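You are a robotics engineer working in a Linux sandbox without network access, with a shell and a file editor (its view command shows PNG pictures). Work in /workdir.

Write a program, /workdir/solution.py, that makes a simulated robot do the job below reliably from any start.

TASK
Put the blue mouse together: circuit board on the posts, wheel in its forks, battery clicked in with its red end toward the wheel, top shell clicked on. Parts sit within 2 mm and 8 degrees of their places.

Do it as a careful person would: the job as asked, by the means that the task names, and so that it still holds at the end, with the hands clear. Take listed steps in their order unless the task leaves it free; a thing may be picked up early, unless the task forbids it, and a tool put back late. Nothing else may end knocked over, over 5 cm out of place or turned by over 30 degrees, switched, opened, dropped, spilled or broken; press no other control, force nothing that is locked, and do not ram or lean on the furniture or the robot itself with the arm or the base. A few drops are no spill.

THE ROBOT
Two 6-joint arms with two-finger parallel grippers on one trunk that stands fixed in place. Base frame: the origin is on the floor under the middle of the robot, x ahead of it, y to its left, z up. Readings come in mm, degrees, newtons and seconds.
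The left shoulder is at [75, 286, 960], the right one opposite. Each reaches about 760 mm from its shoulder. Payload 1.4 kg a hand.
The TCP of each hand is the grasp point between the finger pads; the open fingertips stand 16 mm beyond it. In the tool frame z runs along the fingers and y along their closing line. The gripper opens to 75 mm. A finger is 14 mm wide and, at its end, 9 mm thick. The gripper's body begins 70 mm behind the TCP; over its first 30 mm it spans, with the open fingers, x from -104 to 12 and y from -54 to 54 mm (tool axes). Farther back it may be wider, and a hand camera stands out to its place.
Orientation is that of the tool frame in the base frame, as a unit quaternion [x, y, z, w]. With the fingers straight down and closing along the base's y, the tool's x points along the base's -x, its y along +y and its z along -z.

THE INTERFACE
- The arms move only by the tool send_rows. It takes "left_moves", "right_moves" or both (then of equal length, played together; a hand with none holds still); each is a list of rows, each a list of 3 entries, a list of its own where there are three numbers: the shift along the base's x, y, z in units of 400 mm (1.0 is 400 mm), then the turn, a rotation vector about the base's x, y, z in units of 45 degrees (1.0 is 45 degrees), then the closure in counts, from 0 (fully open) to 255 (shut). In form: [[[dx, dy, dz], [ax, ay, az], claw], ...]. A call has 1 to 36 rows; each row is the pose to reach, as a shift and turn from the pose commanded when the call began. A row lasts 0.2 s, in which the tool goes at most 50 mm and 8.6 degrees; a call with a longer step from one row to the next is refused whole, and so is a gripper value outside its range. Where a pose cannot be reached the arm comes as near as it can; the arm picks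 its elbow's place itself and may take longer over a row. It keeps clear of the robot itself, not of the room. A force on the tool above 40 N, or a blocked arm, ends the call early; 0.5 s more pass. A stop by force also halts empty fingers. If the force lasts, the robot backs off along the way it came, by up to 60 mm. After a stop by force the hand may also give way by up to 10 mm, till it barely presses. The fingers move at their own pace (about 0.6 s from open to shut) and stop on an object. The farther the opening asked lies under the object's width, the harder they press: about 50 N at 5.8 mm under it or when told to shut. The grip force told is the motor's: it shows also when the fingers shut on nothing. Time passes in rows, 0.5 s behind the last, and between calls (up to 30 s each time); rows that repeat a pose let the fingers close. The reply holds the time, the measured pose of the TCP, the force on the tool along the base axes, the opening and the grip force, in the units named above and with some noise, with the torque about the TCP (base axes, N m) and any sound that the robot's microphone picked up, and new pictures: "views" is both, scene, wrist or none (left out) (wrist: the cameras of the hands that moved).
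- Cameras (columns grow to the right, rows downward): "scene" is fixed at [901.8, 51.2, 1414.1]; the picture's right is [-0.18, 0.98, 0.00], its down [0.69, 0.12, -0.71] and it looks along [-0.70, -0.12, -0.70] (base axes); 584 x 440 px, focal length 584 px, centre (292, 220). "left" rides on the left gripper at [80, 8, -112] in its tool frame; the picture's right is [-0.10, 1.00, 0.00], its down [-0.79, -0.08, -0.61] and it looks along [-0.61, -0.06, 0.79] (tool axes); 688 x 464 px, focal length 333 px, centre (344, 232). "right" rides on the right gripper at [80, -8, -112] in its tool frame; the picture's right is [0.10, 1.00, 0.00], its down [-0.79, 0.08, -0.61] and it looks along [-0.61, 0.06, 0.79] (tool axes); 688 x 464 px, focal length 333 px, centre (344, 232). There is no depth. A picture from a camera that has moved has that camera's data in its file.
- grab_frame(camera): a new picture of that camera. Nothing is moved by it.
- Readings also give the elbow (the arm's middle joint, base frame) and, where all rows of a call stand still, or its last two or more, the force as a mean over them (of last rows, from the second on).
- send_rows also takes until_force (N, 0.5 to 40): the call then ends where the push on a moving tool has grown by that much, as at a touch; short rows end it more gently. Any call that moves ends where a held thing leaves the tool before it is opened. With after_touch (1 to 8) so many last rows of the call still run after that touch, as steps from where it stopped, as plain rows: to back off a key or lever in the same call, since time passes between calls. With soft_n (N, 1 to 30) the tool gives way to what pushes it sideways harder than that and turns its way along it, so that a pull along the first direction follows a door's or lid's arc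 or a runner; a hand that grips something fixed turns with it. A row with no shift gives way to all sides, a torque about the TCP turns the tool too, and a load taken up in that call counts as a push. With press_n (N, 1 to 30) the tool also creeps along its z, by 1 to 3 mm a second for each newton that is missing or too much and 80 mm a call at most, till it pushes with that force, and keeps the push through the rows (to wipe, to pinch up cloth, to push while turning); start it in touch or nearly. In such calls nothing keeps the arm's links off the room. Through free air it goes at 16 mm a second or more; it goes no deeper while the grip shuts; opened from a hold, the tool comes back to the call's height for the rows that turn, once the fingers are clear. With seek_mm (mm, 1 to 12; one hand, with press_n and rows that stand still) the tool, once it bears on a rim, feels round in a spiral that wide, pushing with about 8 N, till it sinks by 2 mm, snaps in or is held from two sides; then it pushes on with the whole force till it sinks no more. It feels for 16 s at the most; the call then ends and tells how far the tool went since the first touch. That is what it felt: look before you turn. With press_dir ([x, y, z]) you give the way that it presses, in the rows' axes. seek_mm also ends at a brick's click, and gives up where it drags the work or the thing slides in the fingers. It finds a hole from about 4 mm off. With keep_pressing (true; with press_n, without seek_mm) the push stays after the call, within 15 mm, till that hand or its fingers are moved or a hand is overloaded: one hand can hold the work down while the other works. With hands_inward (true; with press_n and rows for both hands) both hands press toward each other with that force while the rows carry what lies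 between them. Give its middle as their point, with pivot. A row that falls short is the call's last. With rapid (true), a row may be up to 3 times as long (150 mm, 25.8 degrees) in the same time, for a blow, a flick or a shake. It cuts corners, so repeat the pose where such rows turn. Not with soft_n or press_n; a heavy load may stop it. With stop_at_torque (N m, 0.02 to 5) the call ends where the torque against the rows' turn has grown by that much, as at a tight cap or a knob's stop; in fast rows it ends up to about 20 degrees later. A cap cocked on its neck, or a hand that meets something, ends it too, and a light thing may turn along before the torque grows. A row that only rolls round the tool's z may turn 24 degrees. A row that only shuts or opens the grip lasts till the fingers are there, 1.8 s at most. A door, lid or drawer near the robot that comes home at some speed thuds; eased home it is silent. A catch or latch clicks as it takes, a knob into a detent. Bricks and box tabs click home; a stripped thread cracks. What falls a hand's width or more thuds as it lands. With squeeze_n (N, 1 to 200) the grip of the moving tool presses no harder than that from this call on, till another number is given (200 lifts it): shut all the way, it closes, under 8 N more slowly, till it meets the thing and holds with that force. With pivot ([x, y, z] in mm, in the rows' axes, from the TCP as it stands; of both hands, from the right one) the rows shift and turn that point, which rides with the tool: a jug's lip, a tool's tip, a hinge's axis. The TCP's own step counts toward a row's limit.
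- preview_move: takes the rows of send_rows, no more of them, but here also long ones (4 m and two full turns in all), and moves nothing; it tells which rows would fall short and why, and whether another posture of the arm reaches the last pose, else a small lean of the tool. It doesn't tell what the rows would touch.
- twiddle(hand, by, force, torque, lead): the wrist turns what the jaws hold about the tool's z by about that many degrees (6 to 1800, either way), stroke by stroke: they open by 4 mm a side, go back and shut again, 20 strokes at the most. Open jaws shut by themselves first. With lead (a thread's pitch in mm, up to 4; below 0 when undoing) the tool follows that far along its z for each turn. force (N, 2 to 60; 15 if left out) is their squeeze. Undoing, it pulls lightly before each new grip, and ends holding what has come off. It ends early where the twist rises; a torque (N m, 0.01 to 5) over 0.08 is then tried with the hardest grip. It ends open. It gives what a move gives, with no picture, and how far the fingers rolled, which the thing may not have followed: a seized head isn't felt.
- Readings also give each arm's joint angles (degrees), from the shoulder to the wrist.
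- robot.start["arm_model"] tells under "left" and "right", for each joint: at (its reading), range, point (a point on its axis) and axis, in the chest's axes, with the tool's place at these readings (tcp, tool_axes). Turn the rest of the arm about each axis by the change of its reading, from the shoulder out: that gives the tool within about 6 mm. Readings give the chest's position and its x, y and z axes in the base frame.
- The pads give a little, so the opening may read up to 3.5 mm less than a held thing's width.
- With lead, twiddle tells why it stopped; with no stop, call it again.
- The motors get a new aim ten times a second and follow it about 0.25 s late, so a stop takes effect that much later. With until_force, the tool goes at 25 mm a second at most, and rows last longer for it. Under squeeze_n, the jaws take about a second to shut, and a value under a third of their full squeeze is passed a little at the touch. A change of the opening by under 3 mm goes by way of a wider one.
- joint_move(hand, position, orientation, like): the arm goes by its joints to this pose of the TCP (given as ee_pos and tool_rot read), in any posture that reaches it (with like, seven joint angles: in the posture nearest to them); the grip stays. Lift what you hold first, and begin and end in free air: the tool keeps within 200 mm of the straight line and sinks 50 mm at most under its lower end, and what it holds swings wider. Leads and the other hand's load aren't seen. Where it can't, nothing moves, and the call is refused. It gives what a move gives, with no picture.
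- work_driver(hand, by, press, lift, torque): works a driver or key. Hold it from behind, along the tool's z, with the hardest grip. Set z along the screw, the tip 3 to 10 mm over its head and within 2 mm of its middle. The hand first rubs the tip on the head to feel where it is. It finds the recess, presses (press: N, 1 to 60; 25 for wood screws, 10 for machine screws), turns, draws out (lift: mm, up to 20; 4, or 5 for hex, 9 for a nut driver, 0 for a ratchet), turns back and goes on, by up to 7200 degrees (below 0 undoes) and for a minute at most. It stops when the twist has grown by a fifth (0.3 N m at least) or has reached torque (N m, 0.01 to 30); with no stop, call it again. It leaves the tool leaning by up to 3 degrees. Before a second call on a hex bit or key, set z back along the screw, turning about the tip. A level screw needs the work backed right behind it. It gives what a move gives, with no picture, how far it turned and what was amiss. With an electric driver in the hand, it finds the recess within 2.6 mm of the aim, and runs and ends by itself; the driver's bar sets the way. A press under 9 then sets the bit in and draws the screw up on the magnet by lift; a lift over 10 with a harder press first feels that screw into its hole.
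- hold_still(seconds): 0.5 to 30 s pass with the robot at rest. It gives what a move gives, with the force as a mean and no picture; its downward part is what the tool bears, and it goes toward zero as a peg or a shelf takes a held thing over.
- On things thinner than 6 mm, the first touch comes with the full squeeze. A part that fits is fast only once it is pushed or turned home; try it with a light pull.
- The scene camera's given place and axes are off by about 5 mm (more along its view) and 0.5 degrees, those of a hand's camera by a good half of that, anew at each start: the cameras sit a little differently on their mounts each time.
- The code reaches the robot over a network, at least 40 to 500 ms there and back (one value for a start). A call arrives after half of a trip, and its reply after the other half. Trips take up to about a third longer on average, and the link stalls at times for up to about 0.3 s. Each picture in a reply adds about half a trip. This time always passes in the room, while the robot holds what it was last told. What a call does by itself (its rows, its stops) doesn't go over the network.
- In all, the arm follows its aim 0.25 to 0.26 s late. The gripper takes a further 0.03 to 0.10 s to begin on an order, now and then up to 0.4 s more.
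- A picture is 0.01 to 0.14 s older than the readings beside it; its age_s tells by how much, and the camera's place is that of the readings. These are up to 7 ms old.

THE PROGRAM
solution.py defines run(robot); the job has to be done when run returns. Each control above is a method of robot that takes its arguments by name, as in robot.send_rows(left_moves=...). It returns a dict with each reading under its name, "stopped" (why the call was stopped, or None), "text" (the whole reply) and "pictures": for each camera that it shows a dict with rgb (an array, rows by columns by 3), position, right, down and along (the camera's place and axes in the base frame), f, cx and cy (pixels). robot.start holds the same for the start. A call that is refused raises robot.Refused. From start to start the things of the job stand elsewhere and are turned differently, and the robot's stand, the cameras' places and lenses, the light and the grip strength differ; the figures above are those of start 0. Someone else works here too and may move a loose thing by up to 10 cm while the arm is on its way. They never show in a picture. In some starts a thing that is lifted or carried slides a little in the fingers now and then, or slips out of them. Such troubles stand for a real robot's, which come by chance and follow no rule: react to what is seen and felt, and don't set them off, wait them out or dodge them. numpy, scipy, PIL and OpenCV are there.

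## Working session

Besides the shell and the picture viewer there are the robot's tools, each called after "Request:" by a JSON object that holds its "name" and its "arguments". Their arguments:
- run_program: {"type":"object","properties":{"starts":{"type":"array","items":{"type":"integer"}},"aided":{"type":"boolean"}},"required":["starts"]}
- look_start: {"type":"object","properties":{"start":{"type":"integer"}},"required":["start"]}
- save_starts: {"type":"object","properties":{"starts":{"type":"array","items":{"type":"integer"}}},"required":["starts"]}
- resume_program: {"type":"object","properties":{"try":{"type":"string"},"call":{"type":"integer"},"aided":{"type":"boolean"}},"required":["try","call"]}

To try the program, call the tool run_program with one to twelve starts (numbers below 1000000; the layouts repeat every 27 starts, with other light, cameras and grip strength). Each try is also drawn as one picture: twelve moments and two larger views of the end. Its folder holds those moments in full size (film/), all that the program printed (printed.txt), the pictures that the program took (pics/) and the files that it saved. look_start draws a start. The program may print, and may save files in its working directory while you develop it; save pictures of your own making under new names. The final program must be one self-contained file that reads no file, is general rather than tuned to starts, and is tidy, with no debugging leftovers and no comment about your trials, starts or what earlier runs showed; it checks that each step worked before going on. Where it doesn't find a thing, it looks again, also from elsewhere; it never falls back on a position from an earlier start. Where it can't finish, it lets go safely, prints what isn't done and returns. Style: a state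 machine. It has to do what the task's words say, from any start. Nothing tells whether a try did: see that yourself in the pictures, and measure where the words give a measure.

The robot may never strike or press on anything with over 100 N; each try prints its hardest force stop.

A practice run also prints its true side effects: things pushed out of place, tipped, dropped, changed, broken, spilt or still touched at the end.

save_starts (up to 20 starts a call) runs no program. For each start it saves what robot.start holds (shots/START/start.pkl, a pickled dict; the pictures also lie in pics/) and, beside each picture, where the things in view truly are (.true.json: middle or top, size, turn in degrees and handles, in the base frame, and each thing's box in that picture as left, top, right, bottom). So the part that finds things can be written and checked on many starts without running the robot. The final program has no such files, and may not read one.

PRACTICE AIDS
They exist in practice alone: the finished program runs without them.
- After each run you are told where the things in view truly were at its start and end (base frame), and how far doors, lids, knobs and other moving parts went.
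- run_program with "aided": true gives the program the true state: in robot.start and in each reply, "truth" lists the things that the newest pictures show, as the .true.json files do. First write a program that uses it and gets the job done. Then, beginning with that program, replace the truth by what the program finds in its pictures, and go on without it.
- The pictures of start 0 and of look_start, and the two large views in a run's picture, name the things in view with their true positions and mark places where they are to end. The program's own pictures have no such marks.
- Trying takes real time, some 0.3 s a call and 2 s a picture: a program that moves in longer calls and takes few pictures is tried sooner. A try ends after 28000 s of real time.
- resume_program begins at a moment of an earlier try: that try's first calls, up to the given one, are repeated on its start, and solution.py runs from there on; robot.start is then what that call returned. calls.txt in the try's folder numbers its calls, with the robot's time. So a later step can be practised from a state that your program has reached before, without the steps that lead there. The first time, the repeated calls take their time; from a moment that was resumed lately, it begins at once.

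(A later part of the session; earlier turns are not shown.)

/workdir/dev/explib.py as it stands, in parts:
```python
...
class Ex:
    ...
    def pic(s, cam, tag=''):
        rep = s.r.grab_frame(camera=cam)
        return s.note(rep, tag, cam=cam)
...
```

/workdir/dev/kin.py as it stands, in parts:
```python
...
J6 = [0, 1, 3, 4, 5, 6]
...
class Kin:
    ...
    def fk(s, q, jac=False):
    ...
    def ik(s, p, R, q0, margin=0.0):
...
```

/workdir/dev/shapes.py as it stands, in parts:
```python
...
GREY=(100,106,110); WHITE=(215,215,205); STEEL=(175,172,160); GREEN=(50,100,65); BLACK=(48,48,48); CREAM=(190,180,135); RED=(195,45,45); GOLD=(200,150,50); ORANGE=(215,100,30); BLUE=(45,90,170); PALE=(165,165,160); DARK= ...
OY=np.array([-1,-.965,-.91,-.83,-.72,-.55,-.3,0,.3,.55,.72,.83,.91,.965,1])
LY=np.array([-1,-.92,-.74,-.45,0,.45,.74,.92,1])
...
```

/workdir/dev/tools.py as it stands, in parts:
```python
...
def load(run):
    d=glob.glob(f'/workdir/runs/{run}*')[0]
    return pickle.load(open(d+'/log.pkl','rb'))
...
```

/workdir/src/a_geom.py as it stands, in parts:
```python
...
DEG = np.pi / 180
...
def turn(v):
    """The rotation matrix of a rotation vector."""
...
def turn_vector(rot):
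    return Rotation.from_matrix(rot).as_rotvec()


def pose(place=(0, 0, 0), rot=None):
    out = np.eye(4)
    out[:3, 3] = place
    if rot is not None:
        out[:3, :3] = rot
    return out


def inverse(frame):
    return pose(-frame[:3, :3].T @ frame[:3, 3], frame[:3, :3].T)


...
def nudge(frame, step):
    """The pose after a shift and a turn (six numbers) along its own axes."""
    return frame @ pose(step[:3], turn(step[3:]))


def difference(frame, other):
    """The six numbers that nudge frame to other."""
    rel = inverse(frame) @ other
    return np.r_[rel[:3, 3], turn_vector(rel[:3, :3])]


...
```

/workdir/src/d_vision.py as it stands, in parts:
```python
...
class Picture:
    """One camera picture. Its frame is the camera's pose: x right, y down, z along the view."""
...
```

View /workdir/view/w.png

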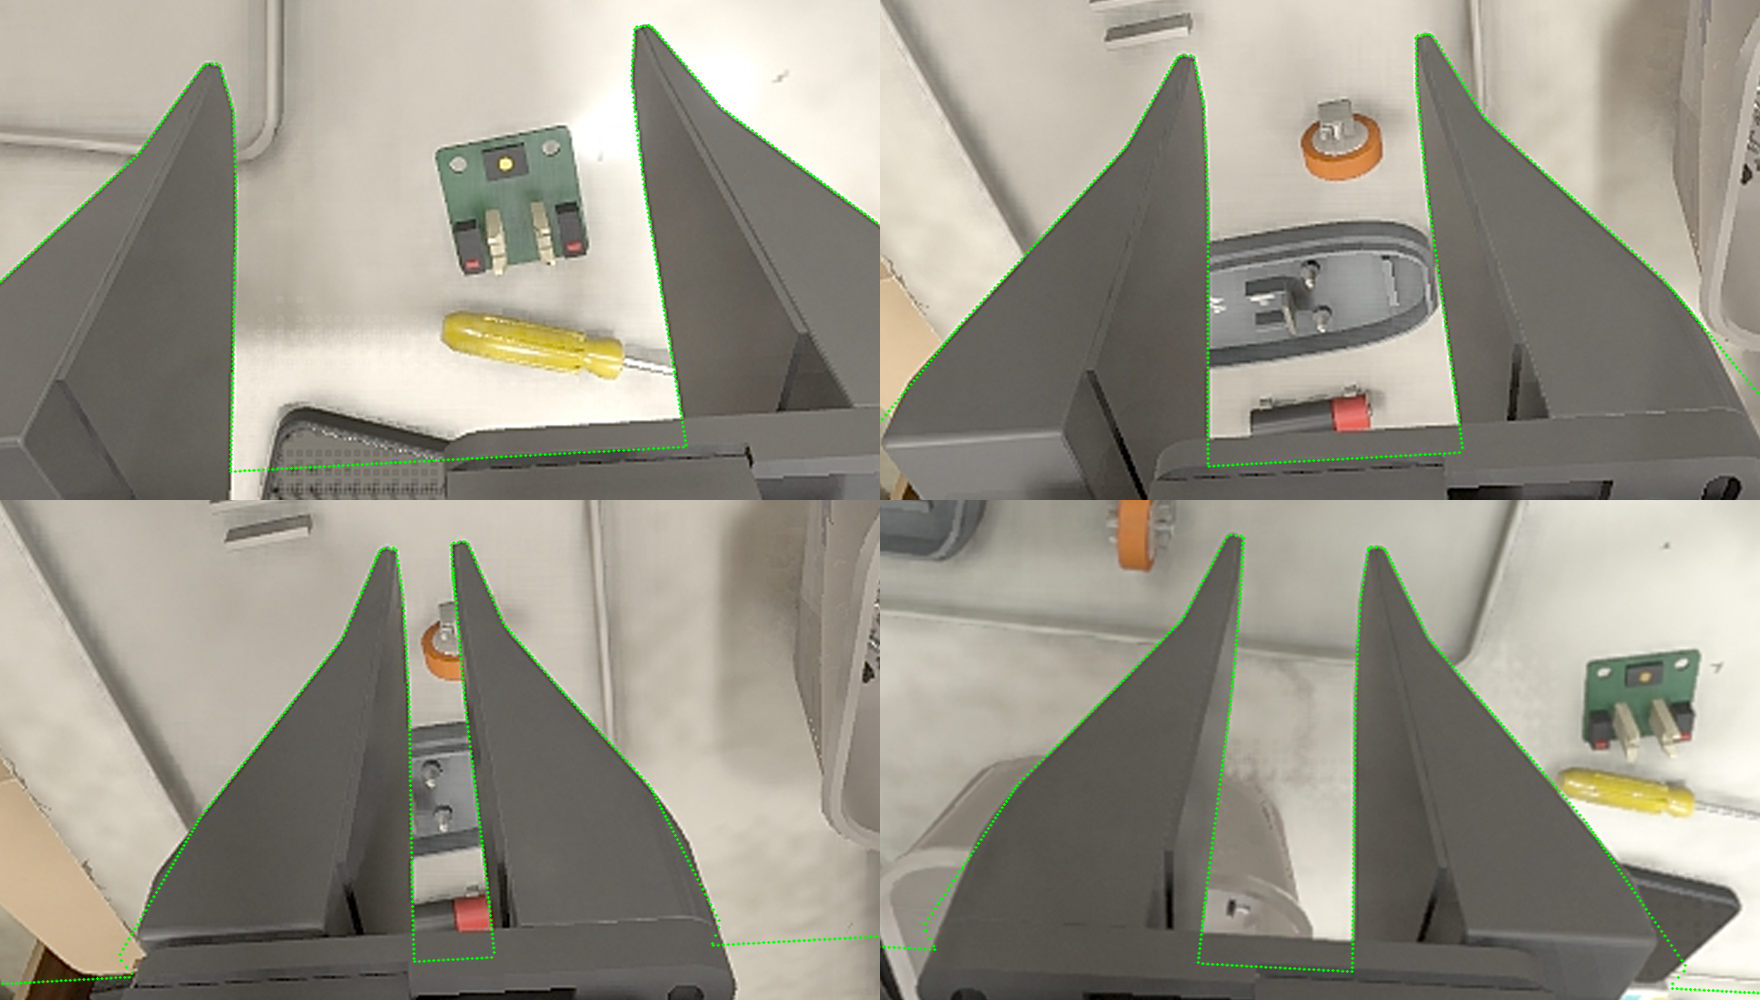

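```bash
cd /workdir/dev; sed -i "s/OY=np.array/OY=np.array/" shapes.py; python3 fit_all.py base >/dev/null; python3 fit_all.py top | tail -1; cat > calib.py <<'EOF'
from tools import *
from shapes import *
from kin import Kin,J6
from scipy.optimize import least_squares
np.set_printoptions(precision=2,suppress=True,linewidth=170)
# nominal mount
for h in ('left','right'):
    M=[]
    for i in range(27):
        s=pickle.load(open(f'../shots/{i}/start.pkl','rb')); pic=Picture(s['pictures'][h]); T=pose(s[h+'_ee_pos'],Rotation.from_quat(s[h+'_tool_rot']).as_matrix())
        m=inverse(T)@pic.frame; M.append(np.r_[m[:3,3],np.degrees(turn_vector(m[:3,:3]))])
    M=np.array(M); print(h,M.mean(0),M.std(0)); globals()['M'+h]=pose(M.mean(0)[:3],turn(np.radians(M.mean(0)[3:])))
vb=pickle.load(open('base.pkl','rb'))[1]; vt=pickle.load(open('top.pkl','rb'))[1]
for run,h,sel,Tb in (('005','left',lambda t:'_' in t,pose([380,250,764])),('004','right',lambda t:'_' not in t,pose([375,-21,764],turn(-45*DEG*Z)))):
    st=load(run)[0]['rep']; K=Kin(st,h); Mo=globals()['M'+h]; obs=[]
    for V,T in ((vb,Tb),(vt,Tb@pose([135,0,0]))):
        for t,cam,f in V:
            if not sel(t): continue
            tool=cam@inverse(Mo); best=min((K.ik(tool[:3,3],tool[:3,:3],[0,.6,1.4,1,1.57,r]) for r in (-1.4,0,1.4)),key=lambda x:x[1])
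            obs.append((t,best[0],f,T))
    def res(x,use):
        out=[]
        for t,q,f,T in obs:
            p,R,J,P=K.fk(q,True)
            def lever(i,pt): return np.cross(pt-P[i],[0,0,-1])@J[3:,i]/300
            g=p+R@[-44,0,-110]
            tau=np.array([0,lever(1,g)+.8*lever(1,P[3])+.8*lever(1,P[2]),lever(2,g)+.8*lever(2,P[3]),lever(3,g),lever(4,g),0])
            p,R=K.fk(q+x[:6]*DEG+use*tau*DEG*np.r_[0,x[12:16],0])
            d=difference(nudge(pose(p,R)@Mo,x[6:12]*[1,1,1,DEG,DEG,DEG])@f,T); out.append(d*[1,1,1,57.3,57.3,57.3])
        return np.array(out)
    for use in (0,1):
        r=least_squares(lambda x:np.r_[(res(x,use)*[1,1,.7,1,1,2]).ravel(),x/np.r_[[4]*6,[3]*3,[.3]*3,[3]*4]],np.zeros(16),loss='soft_l1')
        print(run,use,r.x,'rms',np.sqrt((res(r.x,use)**2).mean(0)))
    for o,d in zip(obs,res(r.x,1)): print('%14s'%o[0],d,np.degrees(o[1]))
EOF
python3 calib.py
```

```text
0.5155282395572358 {'ye': 58.0, 'W': 29.0, 'L': 59.7, 'n': 3.1, 'z0': 7.66, 'a': 2.62, 'b': 2.61, 'h0': 14.92, 'h1': 18.51, 'h2': 21.41, 'h3': 24.55, 'h4': 26.2, 'h5': 27.87, 'h6': 27.84, 'h7': 26.85, 'h8': 25.06, 'h9': 22.77, 'h10': 20.58, 'h11': 18.45, 'h12': 16.73, 'h13': 14.6, 'h14': 12.6, 'sy': 2.09, 'sw': 4.37, 's0': 21.18, 's1': 46.93}
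left [  80.08    7.82 -112.82  -28.43  -31.39   91.78] [0.43 0.36 0.22 0.07 0.06 0.07]
right [  80.12   -7.91 -111.99  -30.56  -27.76   81.11] [1.01 0.9  0.38 0.08 0.06 0.06]
005 0 [-0.35  0.85 -1.89  2.87  0.45  1.75  1.03 -7.07  4.49  0.97  0.   -0.04  0.    0.    0.    0.  ] rms [2.13 2.36 3.54 1.27 5.13 0.26]
005 1 [-0.35  4.24 -0.81  5.18  0.47  1.74  1.33 -8.28  3.38  0.32 -0.08 -0.12 -0.49 -2.87  5.09 -5.17] rms [1.5  2.29 3.37 1.29 4.51 0.22]
  base_-100_25 [-2.98  4.24 -5.24  3.02 16.67 -0.23] [ 32.5   31.95 106.61  50.99 113.06 -65.74]
 base_-100_-25 [-0.31 -0.28  0.88  0.77  0.03 -0.06] [  -1.57   23.38  110.69   50.96   65.18 -102.82]
    base_-50_0 [1.23 2.37 1.22 0.25 0.02 0.22] [ 14.14  29.11 102.86  47.94  90.29 -35.93]
    base_0_-25 [ 0.33  1.   -1.55 -0.2  -0.9  -0.01] [ 10.43   3.92 138.42  12.1   94.29   9.29]
     base_45_0 [ 0.58  0.08  1.19  0.24 -0.1  -0.01] [  1.52  26.87 106.65  46.8   90.1   46.6 ]
    base_90_25 [ 1.56 -1.11  0.92  0.76 -0.43 -0.06] [-16.26  27.82 113.74  45.43  66.1   72.31]
   base_90_-25 [-1.57 -6.62 10.98 -3.28 -0.15 -0.56] [ 19.04  24.88 109.08  54.25 113.49 110.74]
   top_-100_25 [ 1.69 -0.03  0.23  0.07  0.63  0.34] [ 23.76  56.61  62.69  67.45 114.15 -74.9 ]
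  top_-100_-25 [-0.67 -0.9  -0.02  0.61  1.15 -0.11] [  -0.3    51.06   63.39   69.63   65.24 -101.62]
     top_-50_0 [2.3  0.62 0.12 0.59 1.07 0.15] [ 10.62  61.14  46.42  72.48  90.04 -39.57]
     top_0_-25 [-2.14 -1.   -0.98  0.14 -0.05 -0.04] [  6.66  29.81 102.07  22.74  92.81   6.01]
      top_45_0 [ 1.59 -0.8  -0.52  0.45  1.12  0.04] [ 1.09 57.8  53.41 69.26 90.03 46.15]
     top_90_25 [ 0.19  0.17 -1.33  0.88  0.76 -0.02] [-11.56  52.37  70.51  61.96  65.48  77.55]
    top_90_-25 [-0.08  0.95  0.76  0.54  0.83  0.31] [ 12.75  50.66  65.07  70.04 114.3  104.26]
004 0 [-1.65  1.12 -1.43  2.29 -0.53  2.03  0.01 -0.91 -2.05  0.11 -0.08 -0.05  0.    0.    0.    0.  ] rms [1.69 2.35 0.71 0.38 0.3  0.11]
004 1 [-1.69  2.42  1.81  2.48 -0.54  1.98  0.26 -0.91 -3.    0.12 -0.08 -0.05 -0.32 -2.51  0.04  0.  ] rms [1.66 2.01 0.46 0.24 0.28 0.11]
         base0 [ 0.93  0.06 -0.19 -0.34 -0.08 -0.12] [37.96 47.17 71.96 60.74 90.03 37.8 ]
       base-45 [-0.94  0.    0.11 -0.28  0.09  0.16] [35.75 40.18 84.44 55.43 90.13 80.76]
       base-70 [ 0.52 -0.    0.44 -0.15  0.07  0.  ] [ 35.87  36.03  91.33  52.5   90.1  105.81]
         base0 [ 0.99 -0.06 -0.11 -0.35 -0.08 -0.16] [38.11 46.77 72.32 60.7  89.87 37.84]
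        base45 [ 1.45  0.01 -0.44 -0.23 -0.22 -0.13] [42.13 49.34 68.22 62.76 90.33 -2.8 ]
        base90 [ 1.67 -1.02 -0.68 -0.28 -0.27 -0.03] [ 46.06  46.28  73.95  59.93  89.92 -44.42]
       base135 [ 1.34 -1.67 -0.06 -0.16  0.01  0.05] [ 47.52  38.83  86.66  54.45  89.73 -87.46]
        top-45 [-3.25  4.66  0.81 -0.2   0.04  0.2 ] [19.07 49.58 67.18 63.13 89.97 63.86]
         top45 [-1.26  3.39 -0.19 -0.14  0.21 -0.05] [ 26.02  56.25  55.68  68.35  90.19 -19.42]
        top135 [-2.39  1.82  0.7   0.05  0.76  0.06] [  29.58   42.05   80.78   57.26   89.76 -105.7 ]
```

```bash
cd /workdir/dev; cat > fric.py <<'EOF'
from tools import *
from shapes import *
from kin import Kin,J6
np.set_printoptions(precision=2,suppress=True,linewidth=170)
L=load('005'); st=L[0]['rep']; h='left'; K=Kin(st,h)
def T(r): return pose(r[h+'_ee_pos'],Rotation.from_quat(r[h+'_tool_rot']).as_matrix())
C=T(st); qm=np.radians(np.array(st[h+'_joint angles'])[J6]); qc=qm.copy()
n=0
for l in L[1:]:
    r=l['rep']
    if l.get('hand')!=h and l['tag']!='dither': continue
    if 'rows' in l: dp,dr=np.array(l['rows'][-1][0])*400,np.array(l['rows'][-1][1])*45
    elif 'dp' in l: dp,dr=l['dp'],l['dr']
    else: dp=dr=np.zeros(3)
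    C=pose(C[:3,3]+dp,turn(np.radians(dr))@C[:3,:3])
    M=T(r); q0=np.radians(np.array(r[h+'_joint angles'])[J6])
    q,_=K.ik(M[:3,3],M[:3,:3],q0); qcn,_=K.ik(C[:3,3],C[:3,:3],q0)
    n+=1
    if n<16 or 29<n<44 or 61<n<84: print('%7s'%l['tag'],'dcmd',np.degrees(qcn-qc),'dq',np.degrees(q-qm),'lag',np.degrees(qcn-q))
    qm,qc=q,qcn
EOF
python3 fric.py
```

```text
 travel dcmd [ 25.15  28.3   -4.25 -23.08   0.22  25.61] dq [ 25.38  28.1   -4.07 -22.95   0.06  26.01] lag [-0.23  0.2  -0.18 -0.12  0.16 -0.4 ]
        dcmd [-0.04  0.2  -0.32  0.12 -0.   -0.04] dq [-0.1   0.4  -0.41  0.01  0.   -0.1 ] lag [-0.16  0.01 -0.09 -0.02  0.16 -0.33]
        dcmd [-0.04  0.2  -0.32  0.12 -0.   -0.04] dq [-0.03  0.11 -0.22  0.    0.03  0.09] lag [-0.17  0.1  -0.19  0.1   0.13 -0.46]
        dcmd [-0.04  0.2  -0.32  0.12 -0.   -0.04] dq [-0.01 -0.01  0.01 -0.   -0.   -0.01] lag [-0.2   0.31 -0.52  0.22  0.13 -0.48]
        dcmd [-0.04  0.2  -0.33  0.12 -0.   -0.04] dq [-0.    0.24 -0.69  0.34  0.03 -0.  ] lag [-0.23  0.28 -0.16  0.01  0.1  -0.51]
        dcmd [-0.04  0.2  -0.33  0.12 -0.   -0.04] dq [-0.07  0.21 -0.26  0.02 -0.11 -0.07] lag [-0.19  0.28 -0.23  0.11  0.21 -0.48]
        dcmd [-0.04  0.21 -0.33  0.12 -0.   -0.04] dq [-0.02  0.09 -0.35  0.15  0.03 -0.02] lag [-0.21  0.39 -0.2   0.08  0.18 -0.5 ]
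        dcmd [-0.04  0.21 -0.33  0.12 -0.   -0.04] dq [-0.14  0.24 -0.34  0.1  -0.   -0.14] lag [-0.1   0.35 -0.19  0.1   0.18 -0.39]
        dcmd [ 0.04 -0.21  0.33 -0.12  0.    0.04] dq [ 0.09  0.08 -0.13  0.19  0.08  0.09] lag [-0.15  0.07  0.27 -0.21  0.1  -0.44]
        dcmd [ 0.04 -0.21  0.33 -0.12  0.    0.04] dq [-0.01 -0.06  0.22 -0.04 -0.03 -0.01] lag [-0.11 -0.07  0.38 -0.29  0.13 -0.4 ]
        dcmd [ 0.04 -0.2   0.33 -0.12  0.    0.04] dq [ 0.01  0.05  0.01  0.05 -0.03 -0.1 ] lag [-0.09 -0.33  0.69 -0.46  0.16 -0.26]
        dcmd [ 0.04 -0.2   0.33 -0.12  0.    0.04] dq [-0.   -0.01  0.39 -0.02  0.02 -0.  ] lag [-0.05 -0.52  0.63 -0.56  0.13 -0.22]
        dcmd [ 0.04 -0.2   0.32 -0.12  0.    0.04] dq [ 0.04 -0.15  0.5  -0.1   0.05  0.04] lag [-0.06 -0.58  0.45 -0.58  0.08 -0.23]
        dcmd [ 0.04 -0.2   0.32 -0.12  0.    0.04] dq [-0.01 -0.21  0.51 -0.3   0.   -0.01] lag [-0.01 -0.57  0.27 -0.41  0.08 -0.18]
        dcmd [ 0.04 -0.2   0.32 -0.12  0.    0.04] dq [-0.04 -0.29  0.37 -0.1  -0.11 -0.15] lag [ 0.06 -0.48  0.22 -0.42  0.19  0.01]
        dcmd [-0.   -0.07 -0.12  0.2  -0.   -0.  ] dq [ 0.   -0.04 -0.    0.05 -0.    0.  ] lag [ 0.11 -0.22 -0.19  0.07  0.1   0.17]
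        dcmd [-0.   -0.07 -0.12  0.2  -0.    0.  ] dq [-0.05  0.02 -0.04  0.01  0.   -0.05] lag [ 0.16 -0.32 -0.28  0.25  0.1   0.22]
        dcmd [ 0.   -0.07 -0.13  0.2  -0.    0.  ] dq [-0.03 -0.16 -0.08  0.24 -0.    0.08] lag [ 0.19 -0.23 -0.32  0.21  0.1   0.13]
        dcmd [-0.   -0.07 -0.13  0.2   0.   -0.  ] dq [-0.02  0.08 -0.62  0.41 -0.08 -0.02] lag [ 0.21 -0.38  0.18 -0.    0.18  0.16]
        dcmd [-0.   -0.07 -0.13  0.2  -0.   -0.  ] dq [-0.01 -0.08  0.08  0.14  0.08 -0.01] lag [ 0.22 -0.37 -0.03  0.05  0.1   0.16]
        dcmd [ 0.   -0.07 -0.13  0.2   0.    0.  ] dq [ 0.   -0.1  -0.11  0.21 -0.    0.  ] lag [ 0.21 -0.34 -0.05  0.05  0.1   0.16]
        dcmd [ 0.   -0.07 -0.13  0.2   0.   -0.  ] dq [ 0.06  0.04 -0.28  0.35 -0.03 -0.05] lag [ 0.15 -0.45  0.1  -0.11  0.13  0.21]
        dcmd [-0.    0.07  0.13 -0.2  -0.   -0.  ] dq [-0.06  0.01  0.01 -0.02  0.    0.06] lag [ 0.21 -0.39  0.22 -0.28  0.13  0.16]
        dcmd [ 0.    0.07  0.13 -0.2   0.   -0.  ] dq [ 0.01 -0.   -0.02  0.02 -0.    0.01] lag [ 0.2  -0.32  0.37 -0.51  0.13  0.14]
        dcmd [ 0.    0.07  0.13 -0.2   0.    0.  ] dq [ 0.07 -0.05  0.18 -0.24  0.03 -0.05] lag [ 0.13 -0.2   0.32 -0.47  0.1   0.19]
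        dcmd [ 0.    0.07  0.13 -0.2  -0.    0.  ] dq [ 0.03 -0.01  0.18 -0.17 -0.    0.14] lag [ 0.11 -0.12  0.27 -0.5   0.1   0.05]
        dcmd [ 0.    0.07  0.13 -0.2   0.   -0.  ] dq [ 0.03  0.02  0.18 -0.09 -0.03 -0.09] lag [ 0.08 -0.07  0.22 -0.6   0.13  0.14]
        dcmd [-0.    0.07  0.12 -0.2   0.    0.  ] dq [ 0.02 -0.03  0.05 -0.13  0.03  0.02] lag [ 0.06  0.03  0.29 -0.67  0.1   0.12]
        dcmd [ 0.    0.07  0.12 -0.2   0.    0.  ] dq [-0.07  0.06  0.05 -0.25 -0.08  0.04] lag [ 0.14  0.05  0.36 -0.62  0.18  0.08]
        dcmd [0. 0. 0. 0. 0. 0.] dq [-0.    0.02 -0.03  0.01  0.   -0.  ] lag [ 0.2  -0.17  0.08 -0.    0.16  0.03]
 travel dcmd [ 18.12  -1.3   13.37  -1.99  22.94 -79.96] dq [ 18.02  -1.17  12.95  -1.5   22.71 -79.69] lag [ 0.3  -0.3   0.49 -0.5   0.39 -0.24]
 travel dcmd [ 0.15  2.1   1.71 -4.08  0.38 -0.19] dq [ 0.32  1.11  2.39 -4.26  0.5  -0.38] lag [ 0.13  0.69 -0.19 -0.32  0.26 -0.05]
        dcmd [ 0.   -1.86 -1.12  2.98 -0.    0.  ] dq [-0.01 -1.08 -0.79  2.73  0.04 -0.01] lag [ 0.14 -0.09 -0.51 -0.07  0.23 -0.04]
 travel dcmd [-34.04  -9.38   2.98   0.97 -48.05 -36.42] dq [-33.76  -9.5    2.68   0.95 -47.42 -36.12] lag [-0.14  0.03 -0.21 -0.04 -0.4  -0.33]
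 travel dcmd [-0.52  2.66  2.36 -4.26 -0.16 -1.09] dq [-0.52  1.93  2.32 -3.9  -0.52 -1.13] lag [-0.14  0.76 -0.17 -0.4  -0.04 -0.29]
        dcmd [-0.   -1.92 -1.88  3.81  0.   -0.  ] dq [ 0.02 -1.19 -1.41  3.26  0.06 -0.05] lag [-0.16  0.02 -0.64  0.14 -0.1  -0.24]
 travel dcmd [15.76  5.19 -8.54 -2.09 25.38 66.71] dq [15.49  5.08 -9.27 -1.84 25.16 66.29] lag [ 0.11  0.13  0.09 -0.11  0.13  0.18]
 travel dcmd [ 0.11  1.96  3.24 -4.91 -0.3   0.51] dq [ 0.29  1.94  2.66 -4.23 -0.04  0.65] lag [-0.06  0.15  0.68 -0.79 -0.13  0.05]
        dcmd [-0.   -1.86 -1.9   3.76  0.    0.  ] dq [-0.   -1.36 -1.27  3.1  -0.03 -0.  ] lag [-0.06 -0.35  0.05 -0.13 -0.1   0.05]
 travel dcmd [ -3.88 -27.06  34.52 -32.46   4.34  45.15] dq [ -3.75 -26.93  33.94 -31.66   4.05  45.01] lag [-0.19 -0.48  0.63 -0.93  0.19  0.19]
 travel dcmd [-0.27  3.25  3.27 -6.98 -0.14 -0.  ] dq [-0.04  2.91  3.12 -7.35 -0.09  0.16] lag [-0.42 -0.14  0.77 -0.56  0.14  0.03]
        dcmd [-0.   -3.09 -2.34  5.43 -0.   -0.  ] dq [ 0.03 -2.63 -1.59  4.71  0.05  0.04] lag [-0.45 -0.6   0.03  0.16  0.09 -0.01]
 travel dcmd [ -8.54  24.16 -32.97  34.19  -3.96  37.45] dq [ -8.79  23.32 -32.83  34.09  -3.72  37.06] lag [-0.21  0.24 -0.11  0.26 -0.15  0.37]
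 travel dcmd [ 0.05  2.62  2.39 -4.61 -0.6   0.14] dq [-0.05  2.39  2.52 -4.12 -0.48  0.2 ] lag [-0.11  0.46 -0.24 -0.23 -0.27  0.31]
        dcmd [-0.   -2.04 -2.04  4.08 -0.   -0.  ] dq [-0.04 -1.45 -1.59  3.55  0.02  0.11] lag [-0.06 -0.13 -0.69  0.29 -0.29  0.21]
 travel dcmd [-17.5   -0.07   7.83  -1.33 -23.81  26.  ] dq [-17.43  -0.18   7.33  -1.   -23.95  25.84] lag [-0.14 -0.02 -0.2  -0.04 -0.16  0.36]
 travel dcmd [-0.4   2.86  1.54 -3.85 -0.23 -0.58] dq [-0.44  2.49  1.47 -4.03 -0.1  -0.26] lag [-0.1   0.35 -0.13  0.15 -0.28  0.04]
        dcmd [-0.   -2.22 -1.27  3.49  0.    0.  ] dq [ 0.01 -1.7  -0.61  2.98  0.03  0.03] lag [-0.11 -0.17 -0.79  0.65 -0.32  0.01]
 travel dcmd [35.35 -3.39 -6.05 10.25 47.74 38.19] dq [35.1  -3.59 -6.72 10.87 47.15 38.13] lag [ 0.14  0.03 -0.12  0.03  0.27  0.07]
 travel dcmd [ 0.43  2.66  2.74 -4.88  0.22  0.55] dq [ 0.43  2.54  2.36 -4.68  0.2   0.58] lag [ 0.13  0.15  0.27 -0.17  0.3   0.04]
        dcmd [ 0.   -2.08 -2.09  4.16 -0.    0.  ] dq [-0.17 -1.66 -1.5   3.63  0.   -0.07] lag [ 0.3  -0.27 -0.32  0.36  0.29  0.11]
```

```bash
cd /workdir; ls; ls src dev runs view; wc -l src/* dev/*.py; cat src/a_geom.py src/b_mesh.py
```

```text
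dev
pics
runs
shots
solution.py
src
start0
view
dev:
base.pkl
battery.pkl
board.pkl
calib.py
ex1.py
ex2.py
ex3.py
ex4.py
explib.py
finger.pkl
fit_all.py
fit_base.py
fit_finger.py
fric.py
kin.py
shapes.py
tools.py
top.pkl
wheel.pkl

runs:
003_start7
004_start0
005_start11
006_start24
007_start5

src:
a_geom.py
b_mesh.py
d_vision.py

view:
base.png
battery.png
board.png
scenes0.png
scenes1.png
scenes2.png
top.png
w.png
wheel.png
   68 src/a_geom.py
  105 src/b_mesh.py
  199 src/d_vision.py
   34 dev/calib.py
   24 dev/ex1.py
   33 dev/ex2.py
   23 dev/ex3.py
   16 dev/ex4.py
   93 dev/explib.py
   28 dev/fit_all.py
   18 dev/fit_base.py
   58 dev/fit_finger.py
   20 dev/fric.py
   42 dev/kin.py
  117 dev/shapes.py
   25 dev/tools.py
  903 total
import itertools

import cv2
import numpy as np
from scipy.spatial import Delaunay
from scipy.spatial.transform import Rotation

# Lengths are in mm, angles in radians unless a name says otherwise, poses are 4 x 4 matrices.

# ---------------------------------------------------------------- geometry

X, Y, Z = np.eye(3)
DEG = np.pi / 180


def unit(v):
    return v / np.maximum(np.linalg.norm(v, axis=-1, keepdims=True), 1e-12)


def turn(v):
    """The rotation matrix of a rotation vector."""
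    angle = float(np.sqrt(np.dot(v, v)))
    if angle < 1e-12:
        return np.eye(3)
    x, y, z = np.asarray(v) / angle
    k = np.array([[0, -z, y], [z, 0, -x], [-y, x, 0]])
    return np.eye(3) + np.sin(angle) * k + (1 - np.cos(angle)) * k @ k


def turn_vector(rot):
    return Rotation.from_matrix(rot).as_rotvec()


def pose(place=(0, 0, 0), rot=None):
    out = np.eye(4)
    out[:3, 3] = place
    if rot is not None:
        out[:3, :3] = rot
    return out


def inverse(frame):
    return pose(-frame[:3, :3].T @ frame[:3, 3], frame[:3, :3].T)


def apply(frame, points):
    return np.asarray(points, float) @ frame[:3, :3].T + frame[:3, 3]


def nudge(frame, step):
    """The pose after a shift and a turn (six numbers) along its own axes."""
    return frame @ pose(step[:3], turn(step[3:]))


def difference(frame, other):
    """The six numbers that nudge frame to other."""
    rel = inverse(frame) @ other
    return np.r_[rel[:3, 3], turn_vector(rel[:3, :3])]


def heading(frame):
    return np.arctan2(frame[1, 0] - frame[0, 1], frame[0, 0] + frame[1, 1])


def tilt(frame):
    return np.arccos(np.clip(frame[2, 2], -1, 1))


# ---------------------------------------------------------------- models of the things

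class Model:
    """A coloured triangle mesh made of closed solids."""

    def __init__(self):
        self.points, self.faces, self.colours, self.lines = np.zeros((0, 3)), [], [], []

    def solid(self, points, faces, colours):
        faces = np.array(faces)
        if np.linalg.det((points - points.mean(0))[faces]).sum() < 0:
            faces = faces[:, ::-1]
        self.faces += list(faces + len(self.points))
        self.colours += colours
        self.points = np.vstack([self.points, points])

    def loft(self, rings, colours):
        """Joins rings of points and caps both ends; one colour, or one per cap and band."""
        n, last = len(rings[0]), len(rings) - 1
        colours = colours if isinstance(colours, list) else [colours] * (last + 2)
        faces = [(0, i + 1, i) for i in range(1, n - 1)]
        paint = [colours[0]] * (n - 2)
        for k, i in itertools.product(range(last), range(n)):
            a, b = k * n + i, k * n + (i + 1) % n
            faces += [(a, b, b + n), (a, b + n, a + n)]
            paint += [colours[k + 1]] * 2
        faces += [(last * n, last * n + i, last * n + i + 1) for i in range(1, n - 1)]
        self.solid(np.vstack(rings).astype(float), faces, paint + [colours[-1]] * (n - 2))

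    def box(self, xs, ys, zs, colour):
        corners = [(xs[0], ys[0]), (xs[1], ys[0]), (xs[1], ys[1]), (xs[0], ys[1])]
        self.loft([at_height(corners, z) for z in zs], colour)

    def lathe(self, origin, axis, profile, colours, sides=20):
        """A solid of revolution; the profile holds (radius, place along the axis)."""
        u = np.roll(axis, 1)
        ring = circle(1 / np.sqrt(np.sinc(2 / sides)), sides) @ np.array([u, np.cross(axis, u)])
        self.loft([np.asarray(origin) + r * ring + h * axis for r, h in profile], colours)

    def plate(self, loops, span, colour, axes=(0, 1, 2)):
        """An outline with holes (these run the other way round), drawn out over a span."""
        flat = np.vstack(loops).astype(float)
        contours = [np.float32(loop) for loop in loops]
        cap = []
        for face in Delaunay(flat).simplices:
            middle = tuple(flat[face].mean(0))
            if sum(cv2.pointPolygonTest(c, middle, False) > 0 for c in contours) == 1:
                cap.append(face)
        n, first = len(flat), 0
        faces = [f[::-1] for f in cap] + [f + n for f in cap]
        for loop in loops:
            for i in range(len(loop)):
                a, b = first + i, first + (i + 1) % len(loop)
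                faces += [(a, b, b + n), (a, b + n, a + n)]
            first += len(loop)
        points = np.zeros((2 * n, 3))
        points[:, list(axes)] = np.vstack([at_height(flat, h) for h in span])
        self.solid(points, faces, [colour] * len(faces))

    def seam(self, points):
        """A thin dark line on the surface."""
        first = len(self.points)
        self.lines += [(first + i, first + i + 1) for i in range(len(points) - 1)]
        self.points = np.vstack([self.points, points])

    def finish(self):
        self.faces, self.colours = np.array(self.faces), np.array(self.colours, float)
        a, b, c = self.points[self.faces].transpose(1, 0, 2)
        self.normals = unit(np.cross(b - a, c - a))
        shared = {}
        for index, face in enumerate(self.faces.tolist()):
            for i in range(3):
                shared.setdefault(tuple(sorted((face[i], face[i - 1]))), []).append(index)
        shared = {ends: sides for ends, sides in shared.items() if len(sides) == 2}
        self.edges, self.sides = np.array(list(shared)), np.array(list(shared.values()))
        one, two = self.sides.T
        self.sharp = ((self.normals[one] * self.normals[two]).sum(1) < np.cos(38 * DEG)) | (
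            self.colours[one] != self.colours[two]).any(1)
        self.lines = np.array(self.lines, int).reshape(-1, 2)
        return self


def at_height(flat, z):
    return np.c_[np.asarray(flat, float), np.broadcast_to(z, len(flat))]


def circle(radius, sides, centre=(0, 0)):
    angles = np.arange(sides) * 2 * np.pi / sides
    return np.c_[np.cos(angles), np.sin(angles)] * radius + centre


def mirrored(half):
    """A closed outline from its right half, which is listed from back to front."""
    half = np.asarray(half, float)
    return np.vstack([half, half[::-1] * (-1, 1)])


def rounded(xs, ys, radius, steps=3):
    corners = [(xs[1] - radius, ys[1] - radius), (xs[0] + radius, ys[1] - radius),
               (xs[0] + radius, ys[0] + radius), (xs[1] - radius, ys[0] + radius)]
    return np.array([np.add(corner, (radius * np.cos(a), radius * np.sin(a)))
                     for k, corner in enumerate(corners)
                     for a in (k + np.linspace(0, 1, steps + 1)) * np.pi / 2])
```

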